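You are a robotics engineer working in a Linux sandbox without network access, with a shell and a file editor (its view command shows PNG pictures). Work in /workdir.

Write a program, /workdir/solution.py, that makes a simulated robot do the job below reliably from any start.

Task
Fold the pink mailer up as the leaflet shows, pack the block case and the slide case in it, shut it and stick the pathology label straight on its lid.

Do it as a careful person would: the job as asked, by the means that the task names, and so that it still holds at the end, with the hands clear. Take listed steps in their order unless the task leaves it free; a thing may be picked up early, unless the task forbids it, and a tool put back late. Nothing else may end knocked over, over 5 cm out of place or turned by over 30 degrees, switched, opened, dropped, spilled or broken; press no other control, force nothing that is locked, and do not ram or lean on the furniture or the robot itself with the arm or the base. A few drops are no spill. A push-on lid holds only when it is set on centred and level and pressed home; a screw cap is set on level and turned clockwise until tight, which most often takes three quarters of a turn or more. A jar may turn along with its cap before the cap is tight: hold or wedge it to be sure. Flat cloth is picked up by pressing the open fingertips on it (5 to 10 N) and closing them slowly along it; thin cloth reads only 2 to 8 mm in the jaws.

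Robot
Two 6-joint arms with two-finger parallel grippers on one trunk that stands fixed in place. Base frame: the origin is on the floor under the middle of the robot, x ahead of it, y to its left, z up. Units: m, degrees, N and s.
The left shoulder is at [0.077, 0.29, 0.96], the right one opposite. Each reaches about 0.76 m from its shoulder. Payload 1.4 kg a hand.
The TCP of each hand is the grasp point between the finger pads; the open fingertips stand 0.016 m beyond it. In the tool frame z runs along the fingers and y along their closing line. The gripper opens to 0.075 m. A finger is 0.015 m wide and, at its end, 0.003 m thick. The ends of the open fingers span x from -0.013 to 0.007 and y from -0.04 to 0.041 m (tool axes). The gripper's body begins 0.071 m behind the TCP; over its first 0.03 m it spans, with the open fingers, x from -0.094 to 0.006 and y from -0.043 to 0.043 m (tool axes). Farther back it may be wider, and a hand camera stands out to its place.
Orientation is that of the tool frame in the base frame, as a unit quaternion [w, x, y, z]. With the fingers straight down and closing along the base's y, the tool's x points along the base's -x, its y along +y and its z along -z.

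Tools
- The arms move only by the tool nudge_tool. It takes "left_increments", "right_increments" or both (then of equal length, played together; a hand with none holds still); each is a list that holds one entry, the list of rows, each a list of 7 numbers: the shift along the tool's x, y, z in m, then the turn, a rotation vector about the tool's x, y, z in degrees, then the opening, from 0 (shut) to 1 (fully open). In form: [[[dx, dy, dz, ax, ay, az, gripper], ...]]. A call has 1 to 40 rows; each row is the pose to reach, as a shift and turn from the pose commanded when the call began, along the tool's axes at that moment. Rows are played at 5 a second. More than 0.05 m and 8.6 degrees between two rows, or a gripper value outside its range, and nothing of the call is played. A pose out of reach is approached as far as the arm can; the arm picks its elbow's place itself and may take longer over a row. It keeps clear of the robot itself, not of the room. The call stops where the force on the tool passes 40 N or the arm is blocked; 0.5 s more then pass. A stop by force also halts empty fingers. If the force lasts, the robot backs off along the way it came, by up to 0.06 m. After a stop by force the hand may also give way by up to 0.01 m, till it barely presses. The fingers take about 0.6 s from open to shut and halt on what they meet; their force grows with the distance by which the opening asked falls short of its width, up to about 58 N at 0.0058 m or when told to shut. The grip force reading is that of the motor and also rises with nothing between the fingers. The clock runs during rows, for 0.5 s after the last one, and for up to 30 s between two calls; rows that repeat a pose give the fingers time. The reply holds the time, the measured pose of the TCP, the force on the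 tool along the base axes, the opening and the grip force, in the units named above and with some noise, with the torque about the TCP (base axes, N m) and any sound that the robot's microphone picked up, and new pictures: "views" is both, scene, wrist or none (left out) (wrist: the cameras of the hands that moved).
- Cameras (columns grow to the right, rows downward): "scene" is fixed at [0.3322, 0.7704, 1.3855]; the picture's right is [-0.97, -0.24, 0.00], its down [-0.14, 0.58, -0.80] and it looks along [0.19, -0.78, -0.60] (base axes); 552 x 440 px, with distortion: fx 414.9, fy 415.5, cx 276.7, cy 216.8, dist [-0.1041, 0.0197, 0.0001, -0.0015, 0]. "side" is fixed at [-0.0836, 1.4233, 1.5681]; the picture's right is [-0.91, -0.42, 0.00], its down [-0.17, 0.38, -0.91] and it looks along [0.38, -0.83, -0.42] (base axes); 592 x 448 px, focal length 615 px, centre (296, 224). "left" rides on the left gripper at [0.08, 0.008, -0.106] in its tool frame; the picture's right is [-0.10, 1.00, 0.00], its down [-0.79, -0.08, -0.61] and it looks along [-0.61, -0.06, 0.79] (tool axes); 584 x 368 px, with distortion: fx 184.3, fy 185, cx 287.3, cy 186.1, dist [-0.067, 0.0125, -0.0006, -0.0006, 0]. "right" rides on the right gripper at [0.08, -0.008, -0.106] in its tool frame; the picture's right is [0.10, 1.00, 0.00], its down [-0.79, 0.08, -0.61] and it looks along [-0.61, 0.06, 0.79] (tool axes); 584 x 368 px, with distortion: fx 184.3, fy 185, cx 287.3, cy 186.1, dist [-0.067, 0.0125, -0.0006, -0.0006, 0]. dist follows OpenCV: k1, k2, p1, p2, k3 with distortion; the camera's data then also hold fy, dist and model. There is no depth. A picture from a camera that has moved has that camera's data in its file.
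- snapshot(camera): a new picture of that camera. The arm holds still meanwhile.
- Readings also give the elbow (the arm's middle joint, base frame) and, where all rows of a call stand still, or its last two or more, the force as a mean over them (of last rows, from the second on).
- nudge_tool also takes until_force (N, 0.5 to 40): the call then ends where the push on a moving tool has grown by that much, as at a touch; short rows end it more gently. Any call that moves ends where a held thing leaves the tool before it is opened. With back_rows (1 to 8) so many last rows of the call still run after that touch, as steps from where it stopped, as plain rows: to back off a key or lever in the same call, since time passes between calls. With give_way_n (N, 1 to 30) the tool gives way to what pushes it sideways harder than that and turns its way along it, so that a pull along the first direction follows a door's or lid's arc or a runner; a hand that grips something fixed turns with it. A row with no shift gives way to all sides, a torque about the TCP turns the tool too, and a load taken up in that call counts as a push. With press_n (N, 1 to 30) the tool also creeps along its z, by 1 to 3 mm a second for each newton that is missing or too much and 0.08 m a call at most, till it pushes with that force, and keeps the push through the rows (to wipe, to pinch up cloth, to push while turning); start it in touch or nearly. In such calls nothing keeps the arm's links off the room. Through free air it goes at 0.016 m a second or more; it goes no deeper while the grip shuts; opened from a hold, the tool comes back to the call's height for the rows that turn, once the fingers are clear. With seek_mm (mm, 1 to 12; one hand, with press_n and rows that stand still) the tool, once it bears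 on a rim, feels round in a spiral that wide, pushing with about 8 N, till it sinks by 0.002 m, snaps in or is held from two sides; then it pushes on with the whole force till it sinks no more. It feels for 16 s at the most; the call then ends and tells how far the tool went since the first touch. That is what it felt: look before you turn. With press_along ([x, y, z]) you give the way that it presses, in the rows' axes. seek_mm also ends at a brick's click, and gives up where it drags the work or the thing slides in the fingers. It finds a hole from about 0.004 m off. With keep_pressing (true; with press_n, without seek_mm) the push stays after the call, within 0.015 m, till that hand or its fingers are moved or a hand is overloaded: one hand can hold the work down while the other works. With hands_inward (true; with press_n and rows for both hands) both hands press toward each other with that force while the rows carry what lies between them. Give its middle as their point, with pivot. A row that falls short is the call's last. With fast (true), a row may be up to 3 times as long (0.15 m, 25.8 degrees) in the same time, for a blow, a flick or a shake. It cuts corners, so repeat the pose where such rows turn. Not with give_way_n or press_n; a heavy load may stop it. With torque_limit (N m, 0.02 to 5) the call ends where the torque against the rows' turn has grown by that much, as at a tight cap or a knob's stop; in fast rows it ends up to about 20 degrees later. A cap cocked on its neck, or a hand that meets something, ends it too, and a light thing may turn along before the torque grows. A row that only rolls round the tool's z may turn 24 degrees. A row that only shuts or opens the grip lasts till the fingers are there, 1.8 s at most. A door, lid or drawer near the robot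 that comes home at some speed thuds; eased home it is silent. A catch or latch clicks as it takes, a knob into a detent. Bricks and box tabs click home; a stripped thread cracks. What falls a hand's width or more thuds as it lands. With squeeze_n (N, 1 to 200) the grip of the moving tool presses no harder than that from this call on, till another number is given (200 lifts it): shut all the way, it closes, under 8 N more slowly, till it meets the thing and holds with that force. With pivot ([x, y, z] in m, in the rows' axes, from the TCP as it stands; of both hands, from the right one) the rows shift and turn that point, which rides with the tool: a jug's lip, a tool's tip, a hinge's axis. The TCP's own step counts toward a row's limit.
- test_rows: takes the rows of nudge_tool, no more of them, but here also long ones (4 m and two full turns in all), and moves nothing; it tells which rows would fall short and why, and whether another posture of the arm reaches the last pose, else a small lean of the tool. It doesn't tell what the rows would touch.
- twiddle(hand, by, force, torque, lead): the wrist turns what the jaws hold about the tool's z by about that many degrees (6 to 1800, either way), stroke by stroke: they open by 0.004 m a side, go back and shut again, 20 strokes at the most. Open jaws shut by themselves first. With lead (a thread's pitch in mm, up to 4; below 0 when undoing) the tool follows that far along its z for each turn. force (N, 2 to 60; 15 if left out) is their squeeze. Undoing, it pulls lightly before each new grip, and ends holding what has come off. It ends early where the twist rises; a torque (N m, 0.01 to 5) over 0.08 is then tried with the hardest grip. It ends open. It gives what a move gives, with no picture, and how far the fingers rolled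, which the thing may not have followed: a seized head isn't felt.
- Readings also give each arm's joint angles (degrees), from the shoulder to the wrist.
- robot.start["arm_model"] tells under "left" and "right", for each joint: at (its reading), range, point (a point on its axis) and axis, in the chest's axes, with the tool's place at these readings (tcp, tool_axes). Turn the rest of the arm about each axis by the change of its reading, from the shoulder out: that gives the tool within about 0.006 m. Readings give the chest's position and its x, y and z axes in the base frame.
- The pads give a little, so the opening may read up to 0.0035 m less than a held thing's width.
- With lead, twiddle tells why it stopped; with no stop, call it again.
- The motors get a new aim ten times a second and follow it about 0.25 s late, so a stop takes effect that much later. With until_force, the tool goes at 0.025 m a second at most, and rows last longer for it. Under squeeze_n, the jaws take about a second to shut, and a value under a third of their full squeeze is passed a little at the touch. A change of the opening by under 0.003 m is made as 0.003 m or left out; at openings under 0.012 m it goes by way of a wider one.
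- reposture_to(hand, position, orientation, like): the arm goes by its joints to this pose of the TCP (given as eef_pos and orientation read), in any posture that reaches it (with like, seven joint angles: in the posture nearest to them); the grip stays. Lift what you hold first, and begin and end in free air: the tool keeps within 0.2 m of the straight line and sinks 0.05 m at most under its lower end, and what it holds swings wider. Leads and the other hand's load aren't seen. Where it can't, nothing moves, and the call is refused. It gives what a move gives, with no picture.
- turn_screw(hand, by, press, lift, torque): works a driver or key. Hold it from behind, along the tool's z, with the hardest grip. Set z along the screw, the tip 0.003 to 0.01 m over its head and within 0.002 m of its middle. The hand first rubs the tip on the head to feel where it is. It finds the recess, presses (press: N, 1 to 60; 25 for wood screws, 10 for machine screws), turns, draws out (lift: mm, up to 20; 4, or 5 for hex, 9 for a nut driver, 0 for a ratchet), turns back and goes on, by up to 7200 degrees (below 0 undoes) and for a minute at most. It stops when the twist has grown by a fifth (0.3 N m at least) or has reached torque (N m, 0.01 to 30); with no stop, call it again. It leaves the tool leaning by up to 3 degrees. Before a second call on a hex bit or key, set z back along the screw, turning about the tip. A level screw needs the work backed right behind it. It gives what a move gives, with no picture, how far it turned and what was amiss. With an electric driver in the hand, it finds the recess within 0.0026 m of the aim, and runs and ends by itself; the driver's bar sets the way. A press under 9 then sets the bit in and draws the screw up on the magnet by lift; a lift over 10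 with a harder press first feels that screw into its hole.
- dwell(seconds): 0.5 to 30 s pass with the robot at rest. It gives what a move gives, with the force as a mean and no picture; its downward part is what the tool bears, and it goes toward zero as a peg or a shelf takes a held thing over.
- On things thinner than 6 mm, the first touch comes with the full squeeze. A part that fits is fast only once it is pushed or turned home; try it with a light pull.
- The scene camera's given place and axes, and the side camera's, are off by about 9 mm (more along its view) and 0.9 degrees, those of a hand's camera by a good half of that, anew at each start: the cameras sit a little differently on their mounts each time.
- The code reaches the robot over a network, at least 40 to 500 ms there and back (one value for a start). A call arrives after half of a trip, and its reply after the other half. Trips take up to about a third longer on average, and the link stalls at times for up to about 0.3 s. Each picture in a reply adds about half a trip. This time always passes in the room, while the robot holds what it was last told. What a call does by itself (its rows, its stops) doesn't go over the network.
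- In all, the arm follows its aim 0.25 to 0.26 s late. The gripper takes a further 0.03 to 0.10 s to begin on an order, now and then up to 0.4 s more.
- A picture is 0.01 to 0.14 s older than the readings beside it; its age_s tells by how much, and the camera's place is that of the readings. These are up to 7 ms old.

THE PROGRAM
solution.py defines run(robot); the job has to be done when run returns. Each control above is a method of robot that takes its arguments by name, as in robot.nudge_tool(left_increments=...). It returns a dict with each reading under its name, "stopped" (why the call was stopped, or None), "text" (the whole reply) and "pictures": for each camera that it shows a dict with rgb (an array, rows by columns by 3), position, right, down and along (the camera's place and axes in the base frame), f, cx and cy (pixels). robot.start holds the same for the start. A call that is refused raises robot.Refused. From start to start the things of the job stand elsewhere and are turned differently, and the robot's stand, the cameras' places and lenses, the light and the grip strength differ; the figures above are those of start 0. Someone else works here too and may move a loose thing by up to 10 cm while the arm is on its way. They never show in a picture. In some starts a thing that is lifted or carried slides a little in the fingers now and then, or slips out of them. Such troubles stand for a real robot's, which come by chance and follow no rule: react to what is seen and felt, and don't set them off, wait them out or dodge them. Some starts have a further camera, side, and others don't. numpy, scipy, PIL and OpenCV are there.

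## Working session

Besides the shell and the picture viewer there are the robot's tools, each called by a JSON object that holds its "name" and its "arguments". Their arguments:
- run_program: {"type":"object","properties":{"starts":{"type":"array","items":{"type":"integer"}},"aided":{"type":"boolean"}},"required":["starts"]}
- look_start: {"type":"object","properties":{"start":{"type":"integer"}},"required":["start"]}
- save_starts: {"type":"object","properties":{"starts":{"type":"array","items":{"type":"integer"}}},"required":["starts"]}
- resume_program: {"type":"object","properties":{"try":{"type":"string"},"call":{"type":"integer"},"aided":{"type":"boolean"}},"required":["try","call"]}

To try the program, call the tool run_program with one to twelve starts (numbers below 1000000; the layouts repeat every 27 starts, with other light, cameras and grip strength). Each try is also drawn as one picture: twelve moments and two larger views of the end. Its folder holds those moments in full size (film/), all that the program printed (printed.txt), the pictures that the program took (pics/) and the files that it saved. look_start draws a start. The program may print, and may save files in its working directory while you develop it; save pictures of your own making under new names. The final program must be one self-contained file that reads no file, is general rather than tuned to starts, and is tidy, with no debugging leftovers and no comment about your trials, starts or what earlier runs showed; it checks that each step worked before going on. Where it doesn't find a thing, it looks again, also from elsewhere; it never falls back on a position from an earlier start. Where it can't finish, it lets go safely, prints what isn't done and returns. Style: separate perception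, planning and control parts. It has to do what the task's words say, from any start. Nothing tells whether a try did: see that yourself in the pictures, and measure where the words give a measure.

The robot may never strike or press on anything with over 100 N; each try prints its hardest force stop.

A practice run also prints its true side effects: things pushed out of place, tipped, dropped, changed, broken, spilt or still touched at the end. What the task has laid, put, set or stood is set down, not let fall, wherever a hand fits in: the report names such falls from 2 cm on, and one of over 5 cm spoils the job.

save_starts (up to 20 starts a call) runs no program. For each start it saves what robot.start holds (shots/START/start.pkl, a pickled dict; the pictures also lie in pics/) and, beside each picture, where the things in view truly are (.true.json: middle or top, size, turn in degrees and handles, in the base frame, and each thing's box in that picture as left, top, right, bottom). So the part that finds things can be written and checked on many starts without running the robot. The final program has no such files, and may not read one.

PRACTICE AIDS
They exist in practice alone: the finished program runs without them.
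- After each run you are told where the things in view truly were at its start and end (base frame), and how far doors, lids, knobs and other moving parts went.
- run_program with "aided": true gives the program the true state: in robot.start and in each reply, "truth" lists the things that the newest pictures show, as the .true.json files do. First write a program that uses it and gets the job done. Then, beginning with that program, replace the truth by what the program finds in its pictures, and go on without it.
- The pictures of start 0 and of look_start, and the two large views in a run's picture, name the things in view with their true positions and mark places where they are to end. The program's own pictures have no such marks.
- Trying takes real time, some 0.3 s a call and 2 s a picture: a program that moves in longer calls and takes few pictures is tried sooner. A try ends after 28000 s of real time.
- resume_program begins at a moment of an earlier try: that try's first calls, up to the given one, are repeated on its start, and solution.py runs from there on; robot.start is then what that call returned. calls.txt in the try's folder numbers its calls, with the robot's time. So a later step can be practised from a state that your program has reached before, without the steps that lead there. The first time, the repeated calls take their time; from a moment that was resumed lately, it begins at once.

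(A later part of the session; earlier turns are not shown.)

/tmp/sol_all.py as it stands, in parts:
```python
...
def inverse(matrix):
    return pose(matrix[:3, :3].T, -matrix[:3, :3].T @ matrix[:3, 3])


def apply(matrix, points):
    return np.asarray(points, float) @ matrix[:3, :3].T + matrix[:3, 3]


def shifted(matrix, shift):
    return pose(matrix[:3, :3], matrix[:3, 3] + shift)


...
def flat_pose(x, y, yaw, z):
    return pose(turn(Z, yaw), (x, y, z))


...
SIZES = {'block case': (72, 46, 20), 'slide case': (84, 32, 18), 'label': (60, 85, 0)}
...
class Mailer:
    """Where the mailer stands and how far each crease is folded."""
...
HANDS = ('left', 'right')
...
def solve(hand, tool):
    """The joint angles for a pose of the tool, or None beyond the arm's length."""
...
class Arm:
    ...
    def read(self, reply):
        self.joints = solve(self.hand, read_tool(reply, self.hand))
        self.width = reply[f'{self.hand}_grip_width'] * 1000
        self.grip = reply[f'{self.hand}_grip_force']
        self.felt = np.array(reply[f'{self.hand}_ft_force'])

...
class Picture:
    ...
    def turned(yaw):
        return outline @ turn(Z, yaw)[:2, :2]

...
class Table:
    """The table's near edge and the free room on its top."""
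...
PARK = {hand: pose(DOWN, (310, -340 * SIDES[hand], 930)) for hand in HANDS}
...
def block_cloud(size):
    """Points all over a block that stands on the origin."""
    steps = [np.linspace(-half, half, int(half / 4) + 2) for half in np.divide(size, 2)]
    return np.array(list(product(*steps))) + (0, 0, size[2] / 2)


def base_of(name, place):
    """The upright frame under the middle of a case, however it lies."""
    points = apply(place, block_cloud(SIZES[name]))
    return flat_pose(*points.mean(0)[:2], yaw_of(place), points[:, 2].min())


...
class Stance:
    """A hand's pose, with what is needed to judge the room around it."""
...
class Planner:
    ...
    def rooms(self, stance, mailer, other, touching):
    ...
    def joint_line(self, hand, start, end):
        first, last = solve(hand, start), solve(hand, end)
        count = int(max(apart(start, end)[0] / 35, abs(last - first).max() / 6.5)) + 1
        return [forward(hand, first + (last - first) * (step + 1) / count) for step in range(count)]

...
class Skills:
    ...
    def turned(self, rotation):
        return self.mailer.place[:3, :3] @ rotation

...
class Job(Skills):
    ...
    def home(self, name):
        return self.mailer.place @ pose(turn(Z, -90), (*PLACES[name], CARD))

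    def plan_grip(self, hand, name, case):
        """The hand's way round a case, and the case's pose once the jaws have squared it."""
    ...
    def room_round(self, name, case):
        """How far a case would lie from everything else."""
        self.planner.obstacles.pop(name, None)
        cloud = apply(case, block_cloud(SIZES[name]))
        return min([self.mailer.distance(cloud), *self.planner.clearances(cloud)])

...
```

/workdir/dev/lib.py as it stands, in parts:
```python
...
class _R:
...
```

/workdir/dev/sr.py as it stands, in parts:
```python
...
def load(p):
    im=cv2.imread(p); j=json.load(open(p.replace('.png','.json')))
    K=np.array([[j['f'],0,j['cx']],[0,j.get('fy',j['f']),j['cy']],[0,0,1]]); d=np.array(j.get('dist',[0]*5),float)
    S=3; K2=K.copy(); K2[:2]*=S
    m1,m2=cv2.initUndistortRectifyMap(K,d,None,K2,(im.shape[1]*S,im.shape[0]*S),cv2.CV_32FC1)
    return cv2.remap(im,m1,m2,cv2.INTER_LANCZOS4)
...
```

View /workdir/v/a.png

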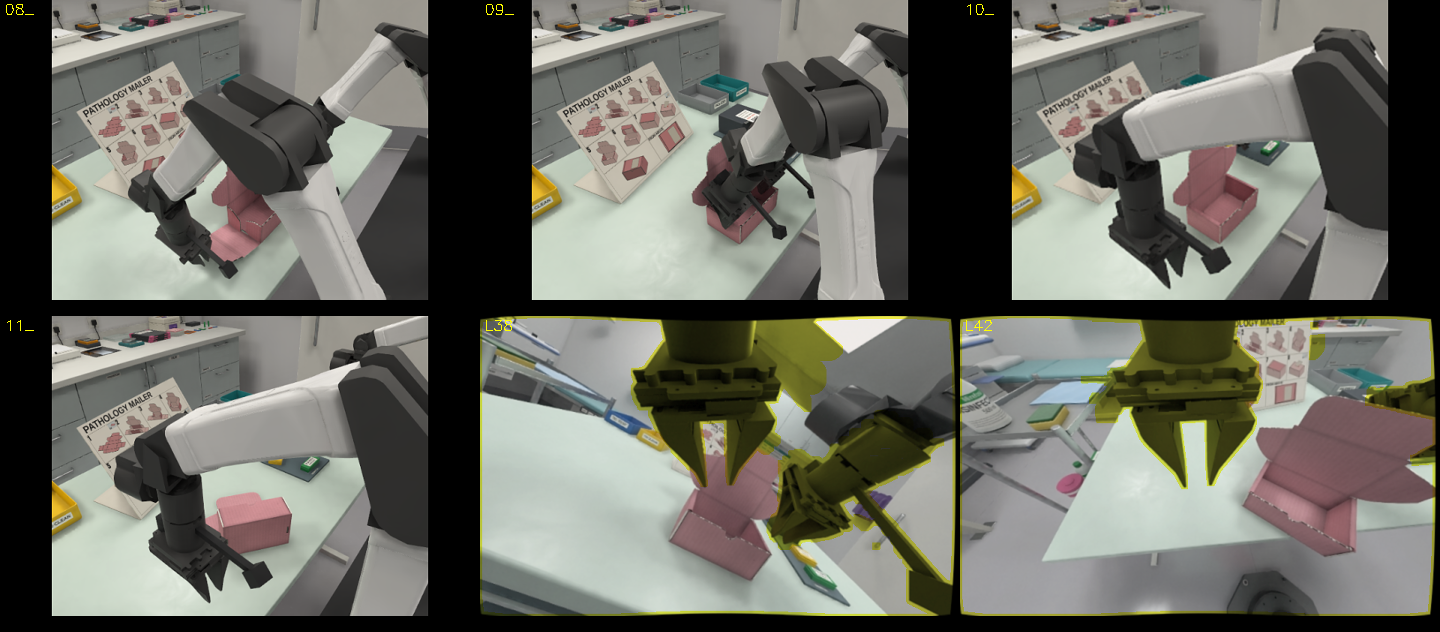

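```bash
cd /workdir; cat dev/m2.py; cat dev/fake.py | cut -c1-260; cat dev/ed.py; sed -n 1,25p dev/lib.py | cut -c1-200
```

```text
TWEAK={'peek':[],'cams':['scene'],'n':56}
TWEAK['tries']=1
RESUME='076_start9/ck_54'
STOP_AT=['bending the front']
@wrapm(Job,'hold_floor')
def _hf(f,job,hand,*a,**k):
    r=f(job,hand,*a,**k); arm=job.arms[hand]; m=forward(hand,solve(hand,arm.goal)-arm.offsets); log('LEAD',apart(m,arm.command),solve(hand,arm.command)-solve(hand,m),solve(hand,arm.command),arm_spheres(hand,arm.goal)[:13].round().tolist()); return r
# kinematic stand-in for the robot: runs solution.py offline (perception replaced by expectation).  fake.py START  -> /tmp/fake/START/log.txt
import sys,pickle,json,os,numpy as np,cv2
from scipy.spatial.transform import Rotation as R_
N=int(sys.argv[1]); os.makedirs(f'/tmp/fake/{N}',exist_ok=True); os.chdir(f'/tmp/fake/{N}')
G={'__name__':'sol'}; src=open(os.environ.get('SOL','/workdir/solution.py')).read(); i=src.index('# ---------------- development harness'); exec(compile(src[:i],'solution.py','exec'),G)
globals().update({k:v for k,v in G.items() if k[0]!='_' and k!='run'})
T={t['name']:t for c in ('side','scene','left','right') if os.path.exists(f'/workdir/shots/{N}/pics/000_{c}.true.json') for t in json.load(open(f'/workdir/shots/{N}/pics/000_{c}.true.json'))['things']}
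tp=lambda t,z:flat_pose(t['centre'][0]*1e3,t['centre'][1]*1e3,t['yaw'],z)
L=tp(T['pathology label'],823); TH={'label':L,'block case':L@pose(turn(Z,0),(0,-100.6,-75)),'slide case':L@pose(turn(Z,0),(0,-172.6,-75))}
for n in CASES:
    if n in T: TH[n]=tp(T[n],748)
EDGE=json.load(open('/workdir/dev/edges.json'))[str(N)]
def _table(s,pics):
    s.slant,s.near=0,EDGE; loc=apply(inverse(L),np.dstack([GRID,0*GRID[...,0]]))
    free=np.uint8(~((abs(loc[...,0])<82)&(abs(loc[...,1]+51)<162))&(GRID[...,0]<EDGE+450)&(GRID[...,0]>=170))
    s.distances=CELL*(distance_transform_edt(free)-distance_transform_edt(1-free))
Table.__init__=_table
def _cal(E,p,b): E.series.append((0,p)); return Mailer(tp(T['pink mailer'],740)) if len(E.series)==1 else b
Eyes.calibrate=_cal; Eyes.take=lambda s,*h:[type("P",(),{"jitter":np.zeros(6),"hand":x,"eye":staticmethod(lambda j=None:np.eye(4))}) for x in (h or HANDS)]
def _find(p,n,z):
    if abs(z-3-G['JOB'].mailer.place[2,3])<1: return G['JOB'].mailer.place@pose(turn(Z,-90),(*PLACES[n],3))
    return TH[n]
G.update(find_mailer=lambda p,m,*a:m,track_mailer=lambda p,m,u:m,find_thing=_find,fit_thing=lambda p,n,pl,*a:Sighting(pl,1-('take_label' in G['caller']())),lies_in=lambda *a:True)
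exec(compile('\n'*src[:i].count('\n')+src[i:],'solution.py','exec'),G)
class Fake:
    class Refused(Exception): pass
    def __init__(s,n):
        s.start=pickle.load(open(f'/workdir/shots/{n}/start.pkl','rb')); s.start.pop('truth',0); s.r={k:v for k,v in s.start.items() if k!='pictures'}
        s.cmd={h:read_tool(s.start,h) for h in HANDS}; s.r['text']=''; s.r['stopped']=None; s.case=0
    def nudge_tool(s,**k):
        n=max(len(v[0]) for a,v in k.items() if 'incre' in a); worst=1e9
        for i in range(n):
            worst=min(worst,arms_apart({h:s.cmd[h]@from_twist(np.array(k[h+'_increments'][0][i][:6])*[1e3,1e3,1e3,1,1,1]) if h+'_increments' in k else s.cmd[h] for h in s.cmd}))
        if worst<5: G['log']('   !! arms apart %.0f'%worst)
        if 'squeeze_n' in k: s.case=0 if k['squeeze_n']>100 else .031 if 'block case' in G['JOB'].done else .045
        for h in s.cmd:
            if h+'_increments' in k:
                rows=np.array(k[h+'_increments'][0]); assert len(rows)<=40
                s.cmd[h]=s.cmd[h]@from_twist(rows[-1,:6]*[1e3,1e3,1e3,1,1,1]); arm=G['JOB'].arms[h]
                M=forward(h,solve(h,arm.goal)-arm.offsets); x,y,z,w=R_.from_matrix(M[:3,:3]).as_quat()
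                s.r[h+'_eef_pos']=M[:3,3]/1e3; s.r[h+'_orientation']=[w,x,y,z]; s.r[h+'_grip_width']=max(rows[-1,6]*.075,.002,s.case*(h=='right'))
        s.r['time']+=len(rows)*.2+.7; s.r['text']='chest click'*('lock_side' in G['caller']() or 'lock_side' in ''.join(f.name for f in G['traceback'].extract_stack())); s.r['left_grip_force']=s.r['right_grip_force']=15.; return dict(s.r)
    def dwell(s,seconds): s.r['time']+=seconds; return dict(s.r)
    def snapshot(s,camera): return dict(truth=list(T.values()),text='',stopped=None,pictures={camera:s.start['pictures'].get(camera)})
G['FAKE']=f=Fake(N); G['run'](f)
G='/workdir/src/g_job.py'; F='/workdir/src/f_skills.py'; P='/workdir/src/e_plan.py'; C='/workdir/src/c_ctl.py'; D='/workdir/src/d_see.py'; A='/workdir/src/a_geom.py'; H='/workdir/src/h.py'
def sub(path,old,new,cnt=1):
    s=open(path).read(); assert old in s,(path,old[:70]); open(path,'w').write(s.replace(old,new,cnt))
def between(path,a,b,new):
    s=open(path).read(); i=s.index(a); j=s.index(b,i); open(path,'w').write(s[:i]+new+s[j:])
import glob,sys,pickle
for _f in sorted(glob.glob('/workdir/src/[a-g]_*.py')): exec(compile(open(_f).read(),_f,'exec'))
np.set_printoptions(precision=1, suppress=True, linewidth=170)
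LIB=1
class _A:
    def __init__(s,h): s.goal=PARK[h]; s.hand=h; s.offsets=np.zeros(6); s.gap=0; s.force=NO_FORCE
PL=Planner({h:_A(h) for h in HANDS})
import json,time,os
class _R:
    def __init__(s,start): s.start=start
def truth_of(s): return {t['name']:t for c in ('side','scene','left','right') if os.path.exists(f'/workdir/shots/{s}/pics/000_{c}.true.json') for t in json.load(open(f'/workdir/shots/{s}/pics/000_{c}.
def tpose(t,z=None): return flat_pose(t['centre'][0]*1e3,t['centre'][1]*1e3,t['yaw'],t['centre'][2]*1e3-t['size'][2]*500 if z is None else z)
def draw(pic,faces,colour=pink,radius=2,zoom=1):
    im=np.clip(pic.rgb,0,255)[...,::-1]*(1-.0*pic.blocked[...,None]); im=(255*(im/255)**.8).astype(np.uint8); im[...,0][pic.blocked>.5]//=3
    im=cv2.resize(im,None,fx=zoom,fy=zoom,interpolation=cv2.INTER_CUBIC)
    if faces:
        e0=pic.expected_edges(faces)[0]; e,s=pic.find_edges(faces,colour,radius)
        for p,k in zip(e0.pixels,s): cv2.circle(im,tuple(int(v) for v in ((p+.5)*zoom-.5)*8),8,(0,int(255*k),int(255*(1-k))) if k>.3 else (255,0,0),-1,cv2.LINE_AA,3)
    return im[::-1,::-1].copy()
def montage(ims,nc=3,name='a'):
    ims=list(ims)
    while len(ims)%nc: ims.append(ims[0]*0)
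    cv2.imwrite(f'/workdir/v/{name}.png',np.vstack([np.hstack(ims[i:i+nc]) for i in range(0,len(ims),nc)]))
class _O: pass
def load_look(run,i):
```

```bash
cd /workdir; sed -n 88,212p src/a_geom.py; grep -n "def track_mailer" -A52 src/d_see.py
```

```text
    """Distance and angle between two poses."""
    twist = to_twist(inverse(first) @ second)
    return np.linalg.norm(twist[:3]), np.linalg.norm(twist[3:])


def flat_pose(x, y, yaw, z):
    return pose(turn(Z, yaw), (x, y, z))


def yaw_of(matrix):
    return np.degrees(np.arctan2(matrix[1, 0], matrix[0, 0]))


def outline_distance(outline, points):
    """Distance in the plane from points to a polygon, negative inside it."""
    edges = np.roll(outline, -1, 0) - outline
    offsets = points[:, None] - outline
    along = np.clip((offsets * edges).sum(2) / (edges ** 2).sum(1), 0, 1)
    distance = np.linalg.norm(offsets - along[..., None] * edges, axis=2).min(1)
    spans = (offsets[..., 1] >= 0) != (offsets[..., 1] >= edges[:, 1])
    left = (edges[:, 0] * offsets[..., 1] > edges[:, 1] * offsets[..., 0]) == (edges[:, 1] > 0)
    return np.where((spans & left).sum(1) % 2, -distance, distance)


# ----------------------------------------------------------------------------------------------
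# The mailer
# ----------------------------------------------------------------------------------------------

TABLE = 740.0
CARD = 3.0
HALF_CARD = CARD / 2
RIM = 66.0
SIDES = {'right': 1, 'left': -1}
Panel = namedtuple('Panel', 'parent hinge outward outline')


def build_panels():
    """Every panel as it lies in the flat blank, parents first."""
    panels = {}

    def add(name, parent, hinge, outward, outline, flip=(1, 1)):
        panels[name] = Panel(parent, np.r_[np.multiply(hinge, flip), HALF_CARD],
                             np.r_[np.multiply(outward, flip), 0], np.multiply(outline, flip) * 1.0)

    def both_halves(half):
        return half + [(-x, y) for x, y in reversed(half)]

    add('floor', None, (0, 0), (0, 1), both_halves([(83.3, -51.5), (83.3, 51.5)]))
    add('front', 'floor', (0, -51.5), (0, -1),
        both_halves([(80, -51.5), (80, -114.5), (10.5, -114.5), (8.5, -108.5), (3.5, -105)]))
    add('back', 'floor', (0, 51.5), (0, 1), both_halves([(80, 51.5), (80, 114.5)]))
    add('lid', 'back', (0, 114.5), (0, 1), both_halves([(72.3, 114.5), (72.3, 214)]))
    add('tuck', 'lid', (0, 214), (0, 1),
        both_halves([(68.3, 214), (68.3, 250), (66, 259), (58, 267.5), (48, 270.3)]))
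    for side, sign in SIDES.items():
        for wall, flip in (('front', -1), ('back', 1)):
            add(f'{side} {wall} ear', wall, (80, 83), (1, 0),
                [(80, 54.5), (124, 54.5), (128.3, 58), (128.3, 95.5), (104, 111), (80, 111.5)],
                (sign, flip))
        add(f'{side} outer', 'floor', (83.3, 0), (1, 0),
            [(83.3, -52), (146.3, -52), (146.3, 52), (83.3, 52)], (sign, 1))
        add(f'{side} top', f'{side} outer', (146.3, 0), (1, 0),
            [(146.3, -48.8), (153.1, -48.8), (153.1, 48.8), (146.3, 48.8)], (sign, 1))
        add(f'{side} inner', f'{side} top', (153.1, 0), (1, 0),
            [(153.1, -48.8), (215, -45.5), (215, 45.5), (153.1, 48.8)], (sign, 1))
        add(f'{side} wing', 'lid', (72.3, 170), (1, 0),
            [(72.3, 117), (80, 118.5), (92, 123.5), (103, 131), (116, 145), (126.5, 160),
             (126.5, 187.5), (72.3, 206.4)], (sign, 1))
    return panels


PANELS = build_panels()
CREASES = [name for name in PANELS if name != 'floor']

# The other things: their sizes, how high over the table they wait, and their places in the mailer's frame.
CASES = ('block case', 'slide case')
SIZES = {'block case': (72, 46, 20), 'slide case': (84, 32, 18), 'label': (60, 85, 0)}
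HEIGHTS = {'block case': 8, 'slide case': 8, 'label': 83}
BOARD_SIZE, BOARD_FROM_LABEL = (160, 320), (0, -50, 0)
PLACES = {'block case': (23, 6), 'slide case': (-30, 4), 'label': (20, 2)}


class Mailer:
    """Where the mailer stands and how far each crease is folded."""

    def __init__(self, place, angles=None):
        self.place = place
        self.angles = dict(angles or dict.fromkeys(CREASES, 0.0))

    def folded(self, angles):
        return Mailer(self.place, {**self.angles, **angles})

    def frames(self):
        """For each panel, the pose that takes it from the flat blank to the base frame."""
        frames = {'floor': self.place}
        for name in CREASES:
            parent, hinge, (x, y, _), _ = PANELS[name]
            rotation = turn((y, -x, 0), self.angles[name])
            frames[name] = frames[parent] @ pose(rotation, hinge - rotation @ hinge)
        return frames

    def point(self, name, x, y, z=HALF_CARD):
        """A point given in the flat blank, where it now is."""
        return apply(self.frames()[name], (x, y, z))

    def may_bend_back(self, name):
        """Whether a flap stands free on a raised wall, so that it can be bent the wrong way."""
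        return name.endswith(('ear', 'tuck')) and abs(self.frames()[PANELS[name].parent][2, 2]) < 0.9

    def distance(self, points, skip=()):
        """The least distance from some points to the card."""
        least = np.inf
        for name, frame in self.frames().items():
            if name in skip:
                continue
            outline = PANELS[name].outline
            local = apply(inverse(frame), points) - (0, 0, HALF_CARD)
            beside = np.maximum(outline.min(0) - local[:, :2], local[:, :2] - outline.max(0))
            local = local[np.maximum(beside.max(1), abs(local[:, 2])) < min(least, 40)]
            if len(local):
                beside = np.maximum(outline_distance(outline, local[:, :2]), 0)
                least = min(least, np.hypot(beside, local[:, 2]).min())
        return min(least - HALF_CARD, 40)


349:def track_mailer(pictures, mailer, unsure):
350-    """The mailer as the pictures show it, or None. The unsure creases may be folded anyhow."""
351-    def score(guess):
352-        return (sum(picture.agreement(mailer_faces(guess), pink) for picture in pictures)
353-                - sum(abs(guess.angles[name] - mailer.angles[name]) for name in unsure) / 20)
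354-
355-    loose = set(unsure)
356-    for name in CREASES:
357-        if PANELS[name].parent in loose:
358-            loose.add(name)
359-    locked = {f'{side} {part}' for side in SIDES if mailer.angles[f'{side} inner'] > 80
360-              for part in ('outer', 'top', 'inner', 'front ear', 'back ear')} - loose
361-    spreads = {name: 6 if name in loose else 3 if abs(angle) > 8 else 1 for name, angle in mailer.angles.items() if name not in locked}
362-    for searched in (False, True):
363-        seen = find_mailer(pictures, mailer, 130, 45) if searched else mailer
364-        seen, _ = fit_mailer(pictures, seen, {}, (14, 10, 7, 5, 3, 2), loose)
365-        for name in unsure:
366-            guesses = (seen.folded({name: angle}) for angle in np.arange(-68, 132, 4.0))
367-            seen = max((guess for guess in guesses if guess.angles[name] > -14 or guess.may_bend_back(name)), key=score)
368-        seen = max(seen, seen.folded(dict.fromkeys(unsure, 90)), key=score) if len(unsure) > 1 else seen
369-        seen, result = fit_mailer(pictures, seen, spreads, (5, 4, 3, 2, 2))
370-        if result.support > 0.45:
371-            return seen
372-        for picture in pictures:
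373-            picture.jitter = np.zeros(6)
374-    return None
375-
376-
377-def fit_thing(pictures, name, place, tilt=0.1):
378-    """A case's or the label's pose near a rough one, and how well the pictures bear it out."""
379-    def changed(values):
380-        return moved(place, values) @ from_twist(np.r_[0, 0, 0, values[4:], 0])
381-
382-    def colour(rgb):
383-        return np.maximum(COLOURS[name](rgb), white(rgb))
384-
385-    result = fit(pictures, lambda values: thing_faces(name, changed(values)), (12, 12, 3, 8, tilt, tilt), colour, (9, 7, 5, 3, 2, 2))
386-    for picture in pictures:
387-        picture.jitter = np.zeros(6)
388-    return Sighting(changed(result.values), result.support)
389-
390-
391-def patches(mask):
392-    """The outlines of a plan view's parts: of the broad ones, of those with wide gaps, and of thin frames."""
393-    for closed, opened in ((5, 9), (33, 9), (9, 3)):
394-        solid = cv2.morphologyEx(mask, cv2.MORPH_CLOSE, np.ones((closed, closed)))
395-        solid = cv2.morphologyEx(solid, cv2.MORPH_OPEN, cv2.getStructuringElement(cv2.MORPH_ELLIPSE, (opened, opened)))
396-        for contour in cv2.findContours(solid, cv2.RETR_EXTERNAL, cv2.CHAIN_APPROX_SIMPLE)[0]:
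397-            yield GRID[0, 0] + CELL * contour[:, 0, ::-1]
398-
399-
400-def enclosure(outline, z):
401-    """The pose, length and width of the tightest rectangle round an outline."""
```

```bash
cd /workdir; cat > dev/rt.py <<'E'
exec(open('/workdir/dev/lib.py').read())
def job_from(path):
    d=pickle.load(open('/workdir/runs/'+path+'.pkl','rb')); job=Job(_R(pickle.load(open('/workdir/shots/0/start.pkl','rb'))))
    job.mailer=Mailer(*d['mailer']); job.table=Table.__new__(Table); job.table.__dict__=d['table']; job.things=d['things']; job.done=d['done']; job.planner.obstacles=d['obstacles']
    for h in HANDS: job.arms[h].__dict__.update(d['arms'][h])
    return job
E
cat > /tmp/t1.py <<'E'
exec(open('/workdir/dev/rt.py').read())
for ck,name,c in (('083_start80/ck_431','slide case',flat_pose(563.5,-171.6,-98.2,743.6)),('083_start59/ck_393','block case',flat_pose(570.2,-272.9,-92.2,744))):
    job=job_from(ck); job.arms['left'].goal=PARK['left']; job.tries['packing the '+name]=4
    print(job.planner.obstacles.keys(), job.things['label'][:3,3],job.room_round(name,c))
    around,case=job.plan_grip('right',name,c); arm=job.arms['right']; held=inverse(around.tool)@case
    arm.goal=shifted(around.tool,50*Z); arm.gap=0; arm.width=SIZES[name][1]
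    target=job.home(name)@inverse(base_of(name,case))@case@inverse(held); goal=shifted(target,job.turned((0,-25,90))); load=apply(held,block_cloud(SIZES[name]))
    P=job.planner
    for stops in ([arm.goal,goal],[arm.goal,PARK['right'],goal]):
        print('--')
        for a,b in zip(stops,stops[1:]):
            for t in [a]+P.joint_line('right',a,b)[::2]: print(t[:3,3].round(),solve('right',t).round(),np.round(P.rooms(Stance(arm,t,arm.width,load=load),job.mailer,None,None)))
E
python3 /tmp/t1.py
```

```text
dict_keys(['label', 'feeder']) [ 728.9 -198.6  821. ] 40
--
[ 562. -185.  815.] [  8.  57.  58.  56.  61. -71.] [ 84. 325.  20. 458.  57.  40.  75. 108.]
[ 555. -173.  815.] [ 10.  57.  59.  55.  64. -65.] [ 85. 323.  20. 444.  54.  40.  78. 110.]
[ 541. -147.  816.] [ 15.  56.  59.  55.  69. -53.] [ 87. 307.  20. 418.  50.  40.  82. 116.]
[ 526. -122.  819.] [ 19.  55.  59.  54.  75. -40.] [ 88. 283.  20. 385.  49.  24.  91. 124.]
[512. -95. 822.] [ 23.  55.  59.  54.  80. -28.] [ 90. 258.  20. 348.  49.  -1. 102. 135.]
[497. -68. 825.] [ 28.  54.  60.  53.  85. -15.] [ 91. 234.  20. 311.  52.  -1. 116. 149.]
[481. -40. 829.] [32. 54. 60. 53. 91. -2.] [ 93. 209.  20.  50.  56.  -1. 133. 166.]
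[466. -12. 833.] [37. 53. 60. 52. 96. 10.] [ 94. 185.  20.  50.  60.  -1. 153. 187.]
[450.  16. 837.] [ 41.  53.  61.  52. 102.  23.] [ 96. 162.  20.  50.  67.  -1. 177. 211.]
[435.  44. 842.] [ 45.  52.  61.  51. 107.  35.] [ 97. 140.  20.  50.  76.  -1. 205. 238.]
[419.  72. 848.] [ 50.  51.  61.  51. 112.  48.] [ 99. 120.  20.  50.  87.  21. 236. 269.]
--
[ 562. -185.  815.] [  8.  57.  58.  56.  61. -71.] [ 84. 325.  20. 458.  57.  40.  75. 108.]
[ 544. -208.  831.] [  7.  52.  63.  56.  64. -65.] [ 82. 314.  20. 471.  70.  40.  83. 111.]
[ 501. -250.  862.] [  3.  42.  74.  58.  70. -52.] [ 76. 261.  20. 484.  93.  40. 105. 126.]
[ 451. -285.  889.] [  0.  32.  84.  60.  76. -40.] [ 71. 218.  20. 493. 114.  40. 130. 155.]
[ 396. -312.  911.] [ -3.  22.  94.  62.  81. -27.] [ 66. 192.  20. 497. 131.  40. 163. 196.]
[ 339. -333.  926.] [ -6.  12. 104.  63.  87. -14.] [ 61. 149.  20. 498. 143.  40. 216. 250.]
[ 310. -340.  930.] [ -8.   6. 109.  64.  90.  -8.] [ 58. 131.  20. 497. 147.  40. 246. 279.]
[ 333. -323.  928.] [ -3.  10. 105.  63.  92.  -3.] [ 61. 146.  20. 490. 145.  40. 227. 260.]
[ 376. -279.  922.] [ 6. 17. 98. 61. 96.  6.] [ 67. 173.  20. 470. 140.  40. 195. 229.]
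[ 411. -221.  912.] [ 15.  24.  91.  59. 100.  16.] [ 74. 190.  20. 414. 134.  40. 175. 209.]
[ 434. -153.  900.] [ 24.  31.  83.  57. 103.  25.] [ 80. 186.  20. 345. 125.  40. 170. 203.]
[443. -76. 885.] [ 34.  37.  76.  55. 107.  35.] [ 87. 173.  20.  50. 116.  -1. 180. 214.]
[436.   5. 869.] [ 43.  44.  69.  53. 111.  44.] [ 93. 149.  20.  50. 105.   0. 208. 241.]
[412.  86. 851.] [ 52.  51.  61.  51. 115.  54.] [ 99. 110.  20.  50.  93.  27. 250. 283.]
dict_keys(['slide case', 'label', 'feeder']) [ 635.4 -303.5  822.6] 23.585629430987638
--
[ 568. -259.  815.] [ 12.  53.  68.  47. 126.  70.] [121. 300.  20. 431.  56.  40.  57. -20.   9.]
[ 560. -224.  819.] [ 16.  51.  71.  45. 126.  68.] [127. 289.  20. 403.  60.  11.  49.   0.  15.]
[ 535. -158.  828.] [ 24.  46.  78.  40. 124.  63.] [141. 243.  20. 345.  68.  -0.  65.  56.  57.]
[501. -98. 836.] [ 32.  41.  84.  36. 123.  58.] [154. 190.  20. 285.  76.  -1. 118. 107. 107.]
[459. -45. 843.] [ 39.  37.  91.  31. 121.  53.] [164. 135.  20.  50.  83.  -1. 164. 160. 147.]
[410.  -2. 849.] [ 47.  32.  97.  27. 120.  48.] [168.  82.  20.  50.  90.   8. 208. 208. 194.]
--
[ 568. -259.  815.] [ 12.  53.  68.  47. 126.  70.] [121. 300.  20. 431.  56.  40.  57. -20.   9.]
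[ 549. -270.  827.] [ 10.  49.  71.  49. 123.  64.] [116. 291.  20. 442.  63.  40.  44.  -8.  25.]
[ 509. -291.  851.] [  7.  41.  78.  51. 117.  51.] [108. 249.  20. 463.  79.  40.  57.  29.  63.]
[ 466. -309.  874.] [  4.  34.  85.  54. 111.  38.] [ 99. 214.  20. 476.  95.  40.  70.  71.  96.]
[ 421. -323.  894.] [  0.  26.  92.  57. 105.  25.] [ 90. 188.  20. 485. 111.  40.  85. 106. 123.]
[ 376. -333.  912.] [-3. 18. 99. 60. 99. 12.] [ 82. 176.  20. 491. 126.  40. 100. 133. 148.]
[ 332. -339.  925.] [ -6.  10. 106.  63.  93.  -1.] [ 73. 143.  20. 495. 139.  40. 113. 158. 191.]
[ 310. -340.  930.] [ -8.   6. 109.  64.  90.  -8.] [ 69. 129.  20. 497. 144.  40. 119. 180. 213.]
[ 330. -321.  922.] [ -2.   9. 108.  61.  93.  -3.] [ 80. 136.  20. 487. 136.  40. 110. 162. 196.]
[ 366. -273.  906.] [  8.  13. 107.  54.  98.   7.] [101. 151.  20. 458. 121.  40.  96. 141. 168.]
[ 393. -213.  890.] [ 19.  17. 105.  46. 103.  17.] [123. 141.  20. 394. 110.  40.  84. 130. 153.]
[ 407. -142.  876.] [ 30.  21. 103.  39. 109.  26.] [145. 123.  20. 319. 101.  34.  91. 133. 153.]
[404. -64. 863.] [ 40.  26. 102.  32. 114.  36.] [166.  98.  20.  50.  96.  14. 156. 159. 171.]
[384.  17. 852.] [ 51.  30. 100.  25. 119.  46.] [170.  58.  20.  50.  93.  27. 230. 230. 216.]
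```

```bash
cd /workdir; awk '/== making the back/{p=1} /== making the left/{p=0} p' runs/083_start56/log.txt | grep -v "choose\|visit\|settle" | sed 's/RFE=[0-9?]* //; s/LFE=[0-9?]* //' | cut -c1-175 | head -120
```

```text
== making the back and right walls | call 274 458s
   275 travel<approach R[106 7 12] e[4.3 -3.0 -8.8] F[-2 2 -1] w0.0 g39
 SEE#35 0.82 0s [413.1 213.1 -90.9] moved[-0.7 -4.8 0.0]0.7 F=77 RBE=99 LBE=97
   true M(404 218 1|-91 t0) F=79 RBE=99 LBE=98 | err [4.7 9.2 -4.1]0.1  LFE=-3
   277 hold_down<raise_back R[110 2 -9] e[8.3 -8.2 -11.8] F[1 1 25] w0.0 g38
   278 travel<square_front L[-49 -55 48] e[-1.6 -2.0 -2.6] F[1 -4 0] w0.0 g40
   279 rise<square_front L[-50 -79 74] e[1.0 7.4 5.0] F[-1 0 -1] w0.0 g41
   280 travel<raise_back L[-78 91 27] e[-1.4 0.0 0.3] F[0 -3 -0] w34.1
   281 raise_back<close_right L[-77 92 27] e[0.6 0.7 0.2] F[-1 -2 3] w2.2 g55
   282 raise_back<close_right L[-77 49 50] e[-0.4 -3.8 1.3] F[1 -7 15] w2.2 g55
   284 raise_back<close_right L[-77 75 39] e[-0.2 -1.6 -1.8] F[-0 -1 1] w34.1
   285 raise_back<close_right L[-77 77 41] e[0.3 5.1 0.5] F[0 -4 0] w34.1
   287 raise_back<close_right L[-78 71 42] e[-1.3 -0.5 0.7] F[-0 3 0] w2.2 g55
   288 raise_back<close_right L[-88 21 38] e[-0.8 -5.9 -0.0] F[-1 -9 22] w1.9 g55
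   289 let_go<close_right R[122 -1 37] e[-1.8 0.3 -3.4] F[-1 2 -0] w0.0 g39
 SEE#36 0.76 1s [416.5 212.8 -91.7] moved[-0.5 -1.5 0.0]-0.1 F=86 B=86 RBE=97 LBE=77
   true M(406 218 2|-91 t0) F=86 B=87 RBE=98? LBE=76 | err [5.0 10.6 -4.1]-0.7  
   293 travel<catch R[204 -12 3] e[3.5 -1.9 -1.7] F[1 1 8] w41.8 || F=86 B=87 LBE=76
   295 catch<start_side R[193 -13 3] e[-1.1 -2.6 0.6] F[6 -3 3] w42.2 || 
   297 catch<start_side R[193 -12 12] e[-1.0 -1.6 -4.8] F[5 -1 -2] w42.2 || 
   299 follow<catch R[190 -11 29] e[-0.5 -1.0 -5.8] F[4 -1 0] w42.2 || M(408 218|-91 t0) RO=5 RT=6 RI=5
   301 follow<catch R[182 -10 50] e[-3.0 0.4 -2.5] F[6 -1 0] w42.2 || RO=8 RT=13 RI=12
   303 follow<catch R[155 -6 85] e[-13.0 3.8 0.4] F[3 -3 -1] w41.8 || RO=17 RT=32
   305 follow<catch R[128 -4 108] e[-13.7 5.9 -1.9] F[3 -3 0] w41.8 || RO=34
   306 rise<start_side L[-88 25 38] e[-1.3 -2.9 -0.2] F[-0 -2 12] w1.9 g55 R[201 -10 82] e[0.8 0.3 -5.6] F[-1 -1 -0] w41.8
 SEE#37 0.73 1s [417.2 212.1 -91.2] moved[0.7 0.7 0.0]0.4 F=91 B=85 RBE=96 RO=13 RT=14 RI=4 LBE=77
   true M(409 218 2|-91 t0) F=86 B=88 RBE=98 RO=34? RT=16? LBE=76 | err [5.8 8.3 -4.1]-0.2  F=5
   310 travel<roll_over R[211 1 31] e[2.9 -0.7 0.5] F[1 -3 1] w9.6 || RO=13 RT=16 RI=2
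   312 roll_over<close_side R[82 -7 93] e[-1.2 -5.7 -5.4] F[4 -2 1] w62.3 || M(406 220|-93 t0) RO=91 RT=33 RI=9
   314 roll_over<close_side R[63 -5 51] e[1.6 -3.8 -6.2] F[3 -2 2] w53.6 || RBE=94 RT=98
   316 roll_over<close_side R[73 0 39] e[7.4 1.6 4.5] F[-3 1 2] w31.0 || RBE=90 RI=52
   318 roll_over<close_side R[76 2 38] e[-2.3 3.0 15.3] F[-4 1 6] w13.6 g29 || RBE=94 RT=75 RI=94
   320 lock_side<close_side R[75 2 37] e[-1.5 -0.0 13.1] F[-0 -1 6] w16.1 || RBE=91 RT=83 RI=84
   323 lock_side<close_side R[76 2 34] e[0.2 -0.6 12.7] F[2 -7 19] w15.2 g11 || RI=87
   325 lock_side<close_side R[76 3 33] e[-0.2 -1.0 16.9] F[2 -6 20] w15.5 g11 || RT=79
   327 lock_side<close_side R[76 3 32] e[-0.4 -2.3 20.5] F[4 -8 23] w15.5 g13 || 
   329 lock_side<close_side R[76 3 31] e[-0.4 -3.5 25.2] F[5 -9 23] w15.8 g13 || 
   331 lock_side<close_side R[72 1 38] e[-3.6 -0.9 13.7] F[-3 1 5] w15.2 g9 || 
   334 lock_side<close_side R[77 3 32] e[0.6 0.6 11.0] F[3 -8 24] w14.3 g15 || RI=92
   336 lock_side<close_side R[76 3 32] e[0.4 -0.5 15.3] F[4 -9 26] w14.6 g15 || 
   338 lock_side<close_side R[76 3 31] e[0.4 -2.0 19.9] F[4 -9 26] w14.6 g15 || 
   340 lock_side<close_side R[77 3 30] e[0.6 -3.4 24.4] F[4 -10 27] w14.9 g16 || 
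   342 lock_side<close_side R[73 2 33] e[-3.2 -0.0 9.1] F[-2 1 4] w14.9 g6 || RT=76
   345 lock_side<close_side L[-88 27 37] e[-1.6 -1.6 -1.0] F[-0 0 11] w2.2 g55 R[80 2 22] e[4.3 -0.2 0.7] F[2 -8 28] w13.0 g18 || RT=72 RI=100
   347 lock_side<close_side R[79 3 21] e[3.4 -1.0 5.2] F[4 -9 28] w13.3 g18 || 
   349 lock_side<close_side R[79 3 21] e[3.4 -2.4 9.4] F[5 -10 29] w13.3 g18 || 
   351 lock_side<close_side R[80 3 20] e[4.0 -4.0 14.1] F[5 -10 31] w13.3 g19 || 
   353 lock_side<close_side R[73 3 31] e[-2.7 1.3 7.1] F[-0 1 2] w14.3 g5 || M(409 219|-92 t0)
   356 lock_side<close_side R[82 3 22] e[5.9 0.9 0.9] F[1 -8 25] w9.6 g21 || RT=81
   358 lock_side<close_side R[80 5 23] e[4.0 1.0 6.6] F[2 -9 26] w9.0 g19 || RT=85 RI=95
   360 lock_side<close_side R[81 5 20] e[4.5 -0.4 8.9] F[3 -10 28] w9.3 g20 || RT=91 RI=89
   362 lock_side<close_side R[81 5 16] e[5.4 -1.8 10.5] F[2 -11 28] w9.6 g21 || RT=94 RI=86
   364 lock_side<close_side R[79 2 22] e[-2.7 -2.3 5.7] F[2 -1 14] w8.7 g55 || 
   365 let_go<close_side R[79 -18 51] e[-1.3 -0.1 -4.2] F[-2 2 1] w74.4
 SEE#38 0.72 2s [417.9 213.8 -91.3] moved[-1.7 0.7 0.0]-0.1 F=94 B=87 RBE=96 RO=90 RT=100 RI=86 LBE=78
   true M(410 219 2|-91 t0) F=88 B=89 RBE=90? RO=90? RT=93 RI=86 LBE=77 | err [5.1 8.0 -4.1]-0.3 !! RT=7 LFE=-3 F=5
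   368 travel<press_side R[85 -9 61] e[4.3 -4.1 -4.8] F[-0 -1 19] w0.0 g42
   369 let_up<press_side R[81 -5 82] e[0.0 -0.1 -9.1] F[-0 0 -1] w0.0 g42
   370 let_go<close_side R[96 -13 127] e[0.5 -0.4 -5.3] F[-1 2 0] w75.0
 SEE#39 0.72 2s [419.1 213.2 -91.6] moved[0.5 1.2 0.0]-0.3 F=94 B=87 RBE=96 RO=90 RT=71 RI=117 LBE=78
   true M(410 219 2|-91 t0) F=88 B=89 RBE=90? RO=90? RT=93 RI=86 LBE=77 | err [5.6 9.2 -4.1]-0.6 !! RI=31 RT=-22 LFE=-3 F=6
   374 travel<roll_over R[66 -1 38] e[1.3 0.4 1.1] F[4 -2 0] w33.5 || 
   376 roll_over<close_side R[83 -8 26] e[18.9 -7.0 -10.8] F[1 -1 -1] w33.5 || 
   378 roll_over<close_side R[84 -8 26] e[19.6 -7.2 -11.1] F[2 -0 1] w33.5 || 
   380 roll_over<close_side R[88 -7 24] e[22.6 -5.7 -10.0] F[-2 1 -1] w30.4 || 
   382 roll_over<close_side R[85 -1 17] e[6.1 -0.1 -5.4] F[-5 2 -0] w9.9 || M(413 216|-89 t0)
   384 lock_side<close_side R[81 1 30] e[-3.8 2.4 6.3] F[2 -0 -0] w15.8 || RT=91
   387 lock_side<close_side R[89 -3 15] e[4.9 -2.1 -6.2] F[-0 -7 31] w9.0 g26 || 
   389 lock_side<close_side R[89 -2 14] e[4.8 -3.1 -1.8] F[2 -10 30] w9.0 g26 || RT=94
   391 lock_side<close_side L[-88 24 35] e[-1.8 -2.2 -3.1] F[1 3 6] w2.2 g55 R[89 -1 11] e[4.3 -3.4 -0.1] F[3 -9 29] w9.3 g27 || 
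   393 lock_side<close_side L[-88 23 33] e[-2.5 -2.9 -4.3] F[1 5 6] w2.2 g55 R[89 0 8] e[4.2 -3.2 2.3] F[3 -8 29] w9.3 g27 || 
   395 lock_side<close_side R[80 0 20] e[-4.6 1.5 -4.0] F[-3 3 -1] w16.1 || LBE=73
   398 lock_side<close_side R[88 -3 7] e[3.0 -2.6 -14.6] F[-2 -8 26] w9.0 g23 || 
   400 lock_side<close_side R[82 -4 15] e[-2.6 -2.4 -9.2] F[-2 -0 -2] w16.1 || RT=90 RI=89
   403 lock_side<close_side R[84 -2 11] e[-0.4 -1.8 -10.6] F[-0 -2 8] w9.6 g7 || 
   405 lock_side<close_side R[84 -2 10] e[-0.6 -3.0 -6.0] F[3 -4 9] w9.6 g6 || 
   407 lock_side<close_side R[84 -2 10] e[-0.7 -4.1 -1.5] F[1 -4 9] w9.6 g7 || 
   409 lock_side<close_side R[84 -2 9] e[-0.9 -5.8 3.3] F[3 -5 10] w9.6 g7 || 
   411 lock_side<close_side R[83 -6 15] e[-1.2 -4.2 -8.6] F[-4 2 -2] w15.5 || 
   414 lock_side<close_side R[83 -10 7] e[0.9 -4.7 -8.3] F[0 2 19] w9.0 g28 || RI=92
   415 let_go<close_side R[81 -29 49] e[0.2 -1.0 -6.0] F[-3 2 -0] w75.0
 SEE#40 0.71 2s [419.3 211.6 -89.4] moved[1.7 0.2 0.0]2.2 F=95 B=89 RBE=96 RO=90 RT=72 RI=116 LBE=79
   true M(411 216 3|-90 t1) F=88 B=91 RBE=90 RO=90? RT=88? RI=92 LBE=74 | err [4.4 8.3 -4.1]0.6 !! RI=25 RBE=6 LFE=-3 LBE=4 F=7
   418 travel<press_side R[84 -9 61] e[3.4 -4.2 -4.5] F[1 -1 18] w0.0 g37
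   419 let_up<press_side R[77 -2 90] e[-3.5 3.2 -1.1] F[1 -1 -1] w0.0 g38
   420 let_go<close_side R[95 -12 128] e[-0.7 0.5 -4.3] F[-2 1 0] w74.4
 SEE#41 0.71 2s [420.0 211.4 -89.5] moved[0.2 0.7 0.0]-0.1 F=95 B=89 RBE=96 RO=91 RT=71 RI=117 LBE=79
   true M(411 216 3|-90 t1) F=88 B=91 RBE=90 RO=90? RT=88? RI=92 LBE=75 | err [4.6 9.0 -4.1]0.5 !! RI=26 RBE=6 LFE=-3 LBE=4 F=6
   424 travel<roll_over R[70 -4 35] e[6.1 -2.8 -2.3] F[3 -2 -0] w34.4 || 
   426 roll_over<close_side R[84 -9 25] e[19.4 -7.9 -12.6] F[2 -1 0] w34.4 || 
   428 roll_over<close_side R[84 -9 25] e[20.1 -7.9 -12.7] F[1 -1 2] w34.4 || 
   430 roll_over<close_side R[89 -8 22] e[23.8 -6.1 -12.5] F[-2 1 0] w30.4 || 
   432 roll_over<close_side L[-87 24 32] e[-0.7 -3.8 -5.5] F[1 -0 10] w1.9 g55 R[84 -3 18] e[6.0 -1.4 -5.4] F[-4 1 0] w9.6 || 
   434 lock_side<close_side R[85 -3 20] e[1.0 -0.3 -3.7] F[-0 -0 -1] w15.5 || RT=87
   437 lock_side<close_side R[85 -3 21] e[0.8 -0.2 -3.4] F[-2 2 -1] w15.8 || M(413 213|-88 t1)
   440 lock_side<close_side R[90 -3 8] e[5.4 -1.0 -12.8] F[1 -9 26] w9.0 g28 || 
   442 lock_side<close_side R[91 -4 4] e[6.1 -3.1 -11.9] F[1 -10 28] w9.0 g28 || 
   444 lock_side<close_side R[85 -5 16] e[0.1 -1.6 -7.8] F[-3 1 -1] w16.1 || 
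   447 lock_side<close_side R[89 -3 5] e[4.7 -1.1 -15.7] F[1 -10 26] w9.0 g26 || 
   449 lock_side<close_side R[85 -5 16] e[0.3 -1.7 -8.1] F[-3 2 -0] w16.1 || 
   452 lock_side<close_side R[90 -4 6] e[5.2 -1.8 -15.1] F[0 -9 25] w9.0 g26 || 
   454 lock_side<close_side R[87 -6 8] e[-3.1 -2.2 1.5] F[4 -5 19] w8.7 g55 || 
   455 let_go<close_right L[-97 9 93] e[-0.8 6.3 5.5] F[-0 1 -0] w18.0
 SEE#42 0.74 0s [421.7 210.2 -89.4] moved[1.2 1.7 0.0]0.1 F=94 B=88 RBE=90 RO=90 RT=86 RI=94 LBE=76
   true M(412 212 1|-88 t0) F=88 B=91 RBE=90 RO=90 RT=87 RI=93 LBE=78 | err [2.1 9.6 -4.1]-1.4  F=5 B=-3 LBE=-3
```

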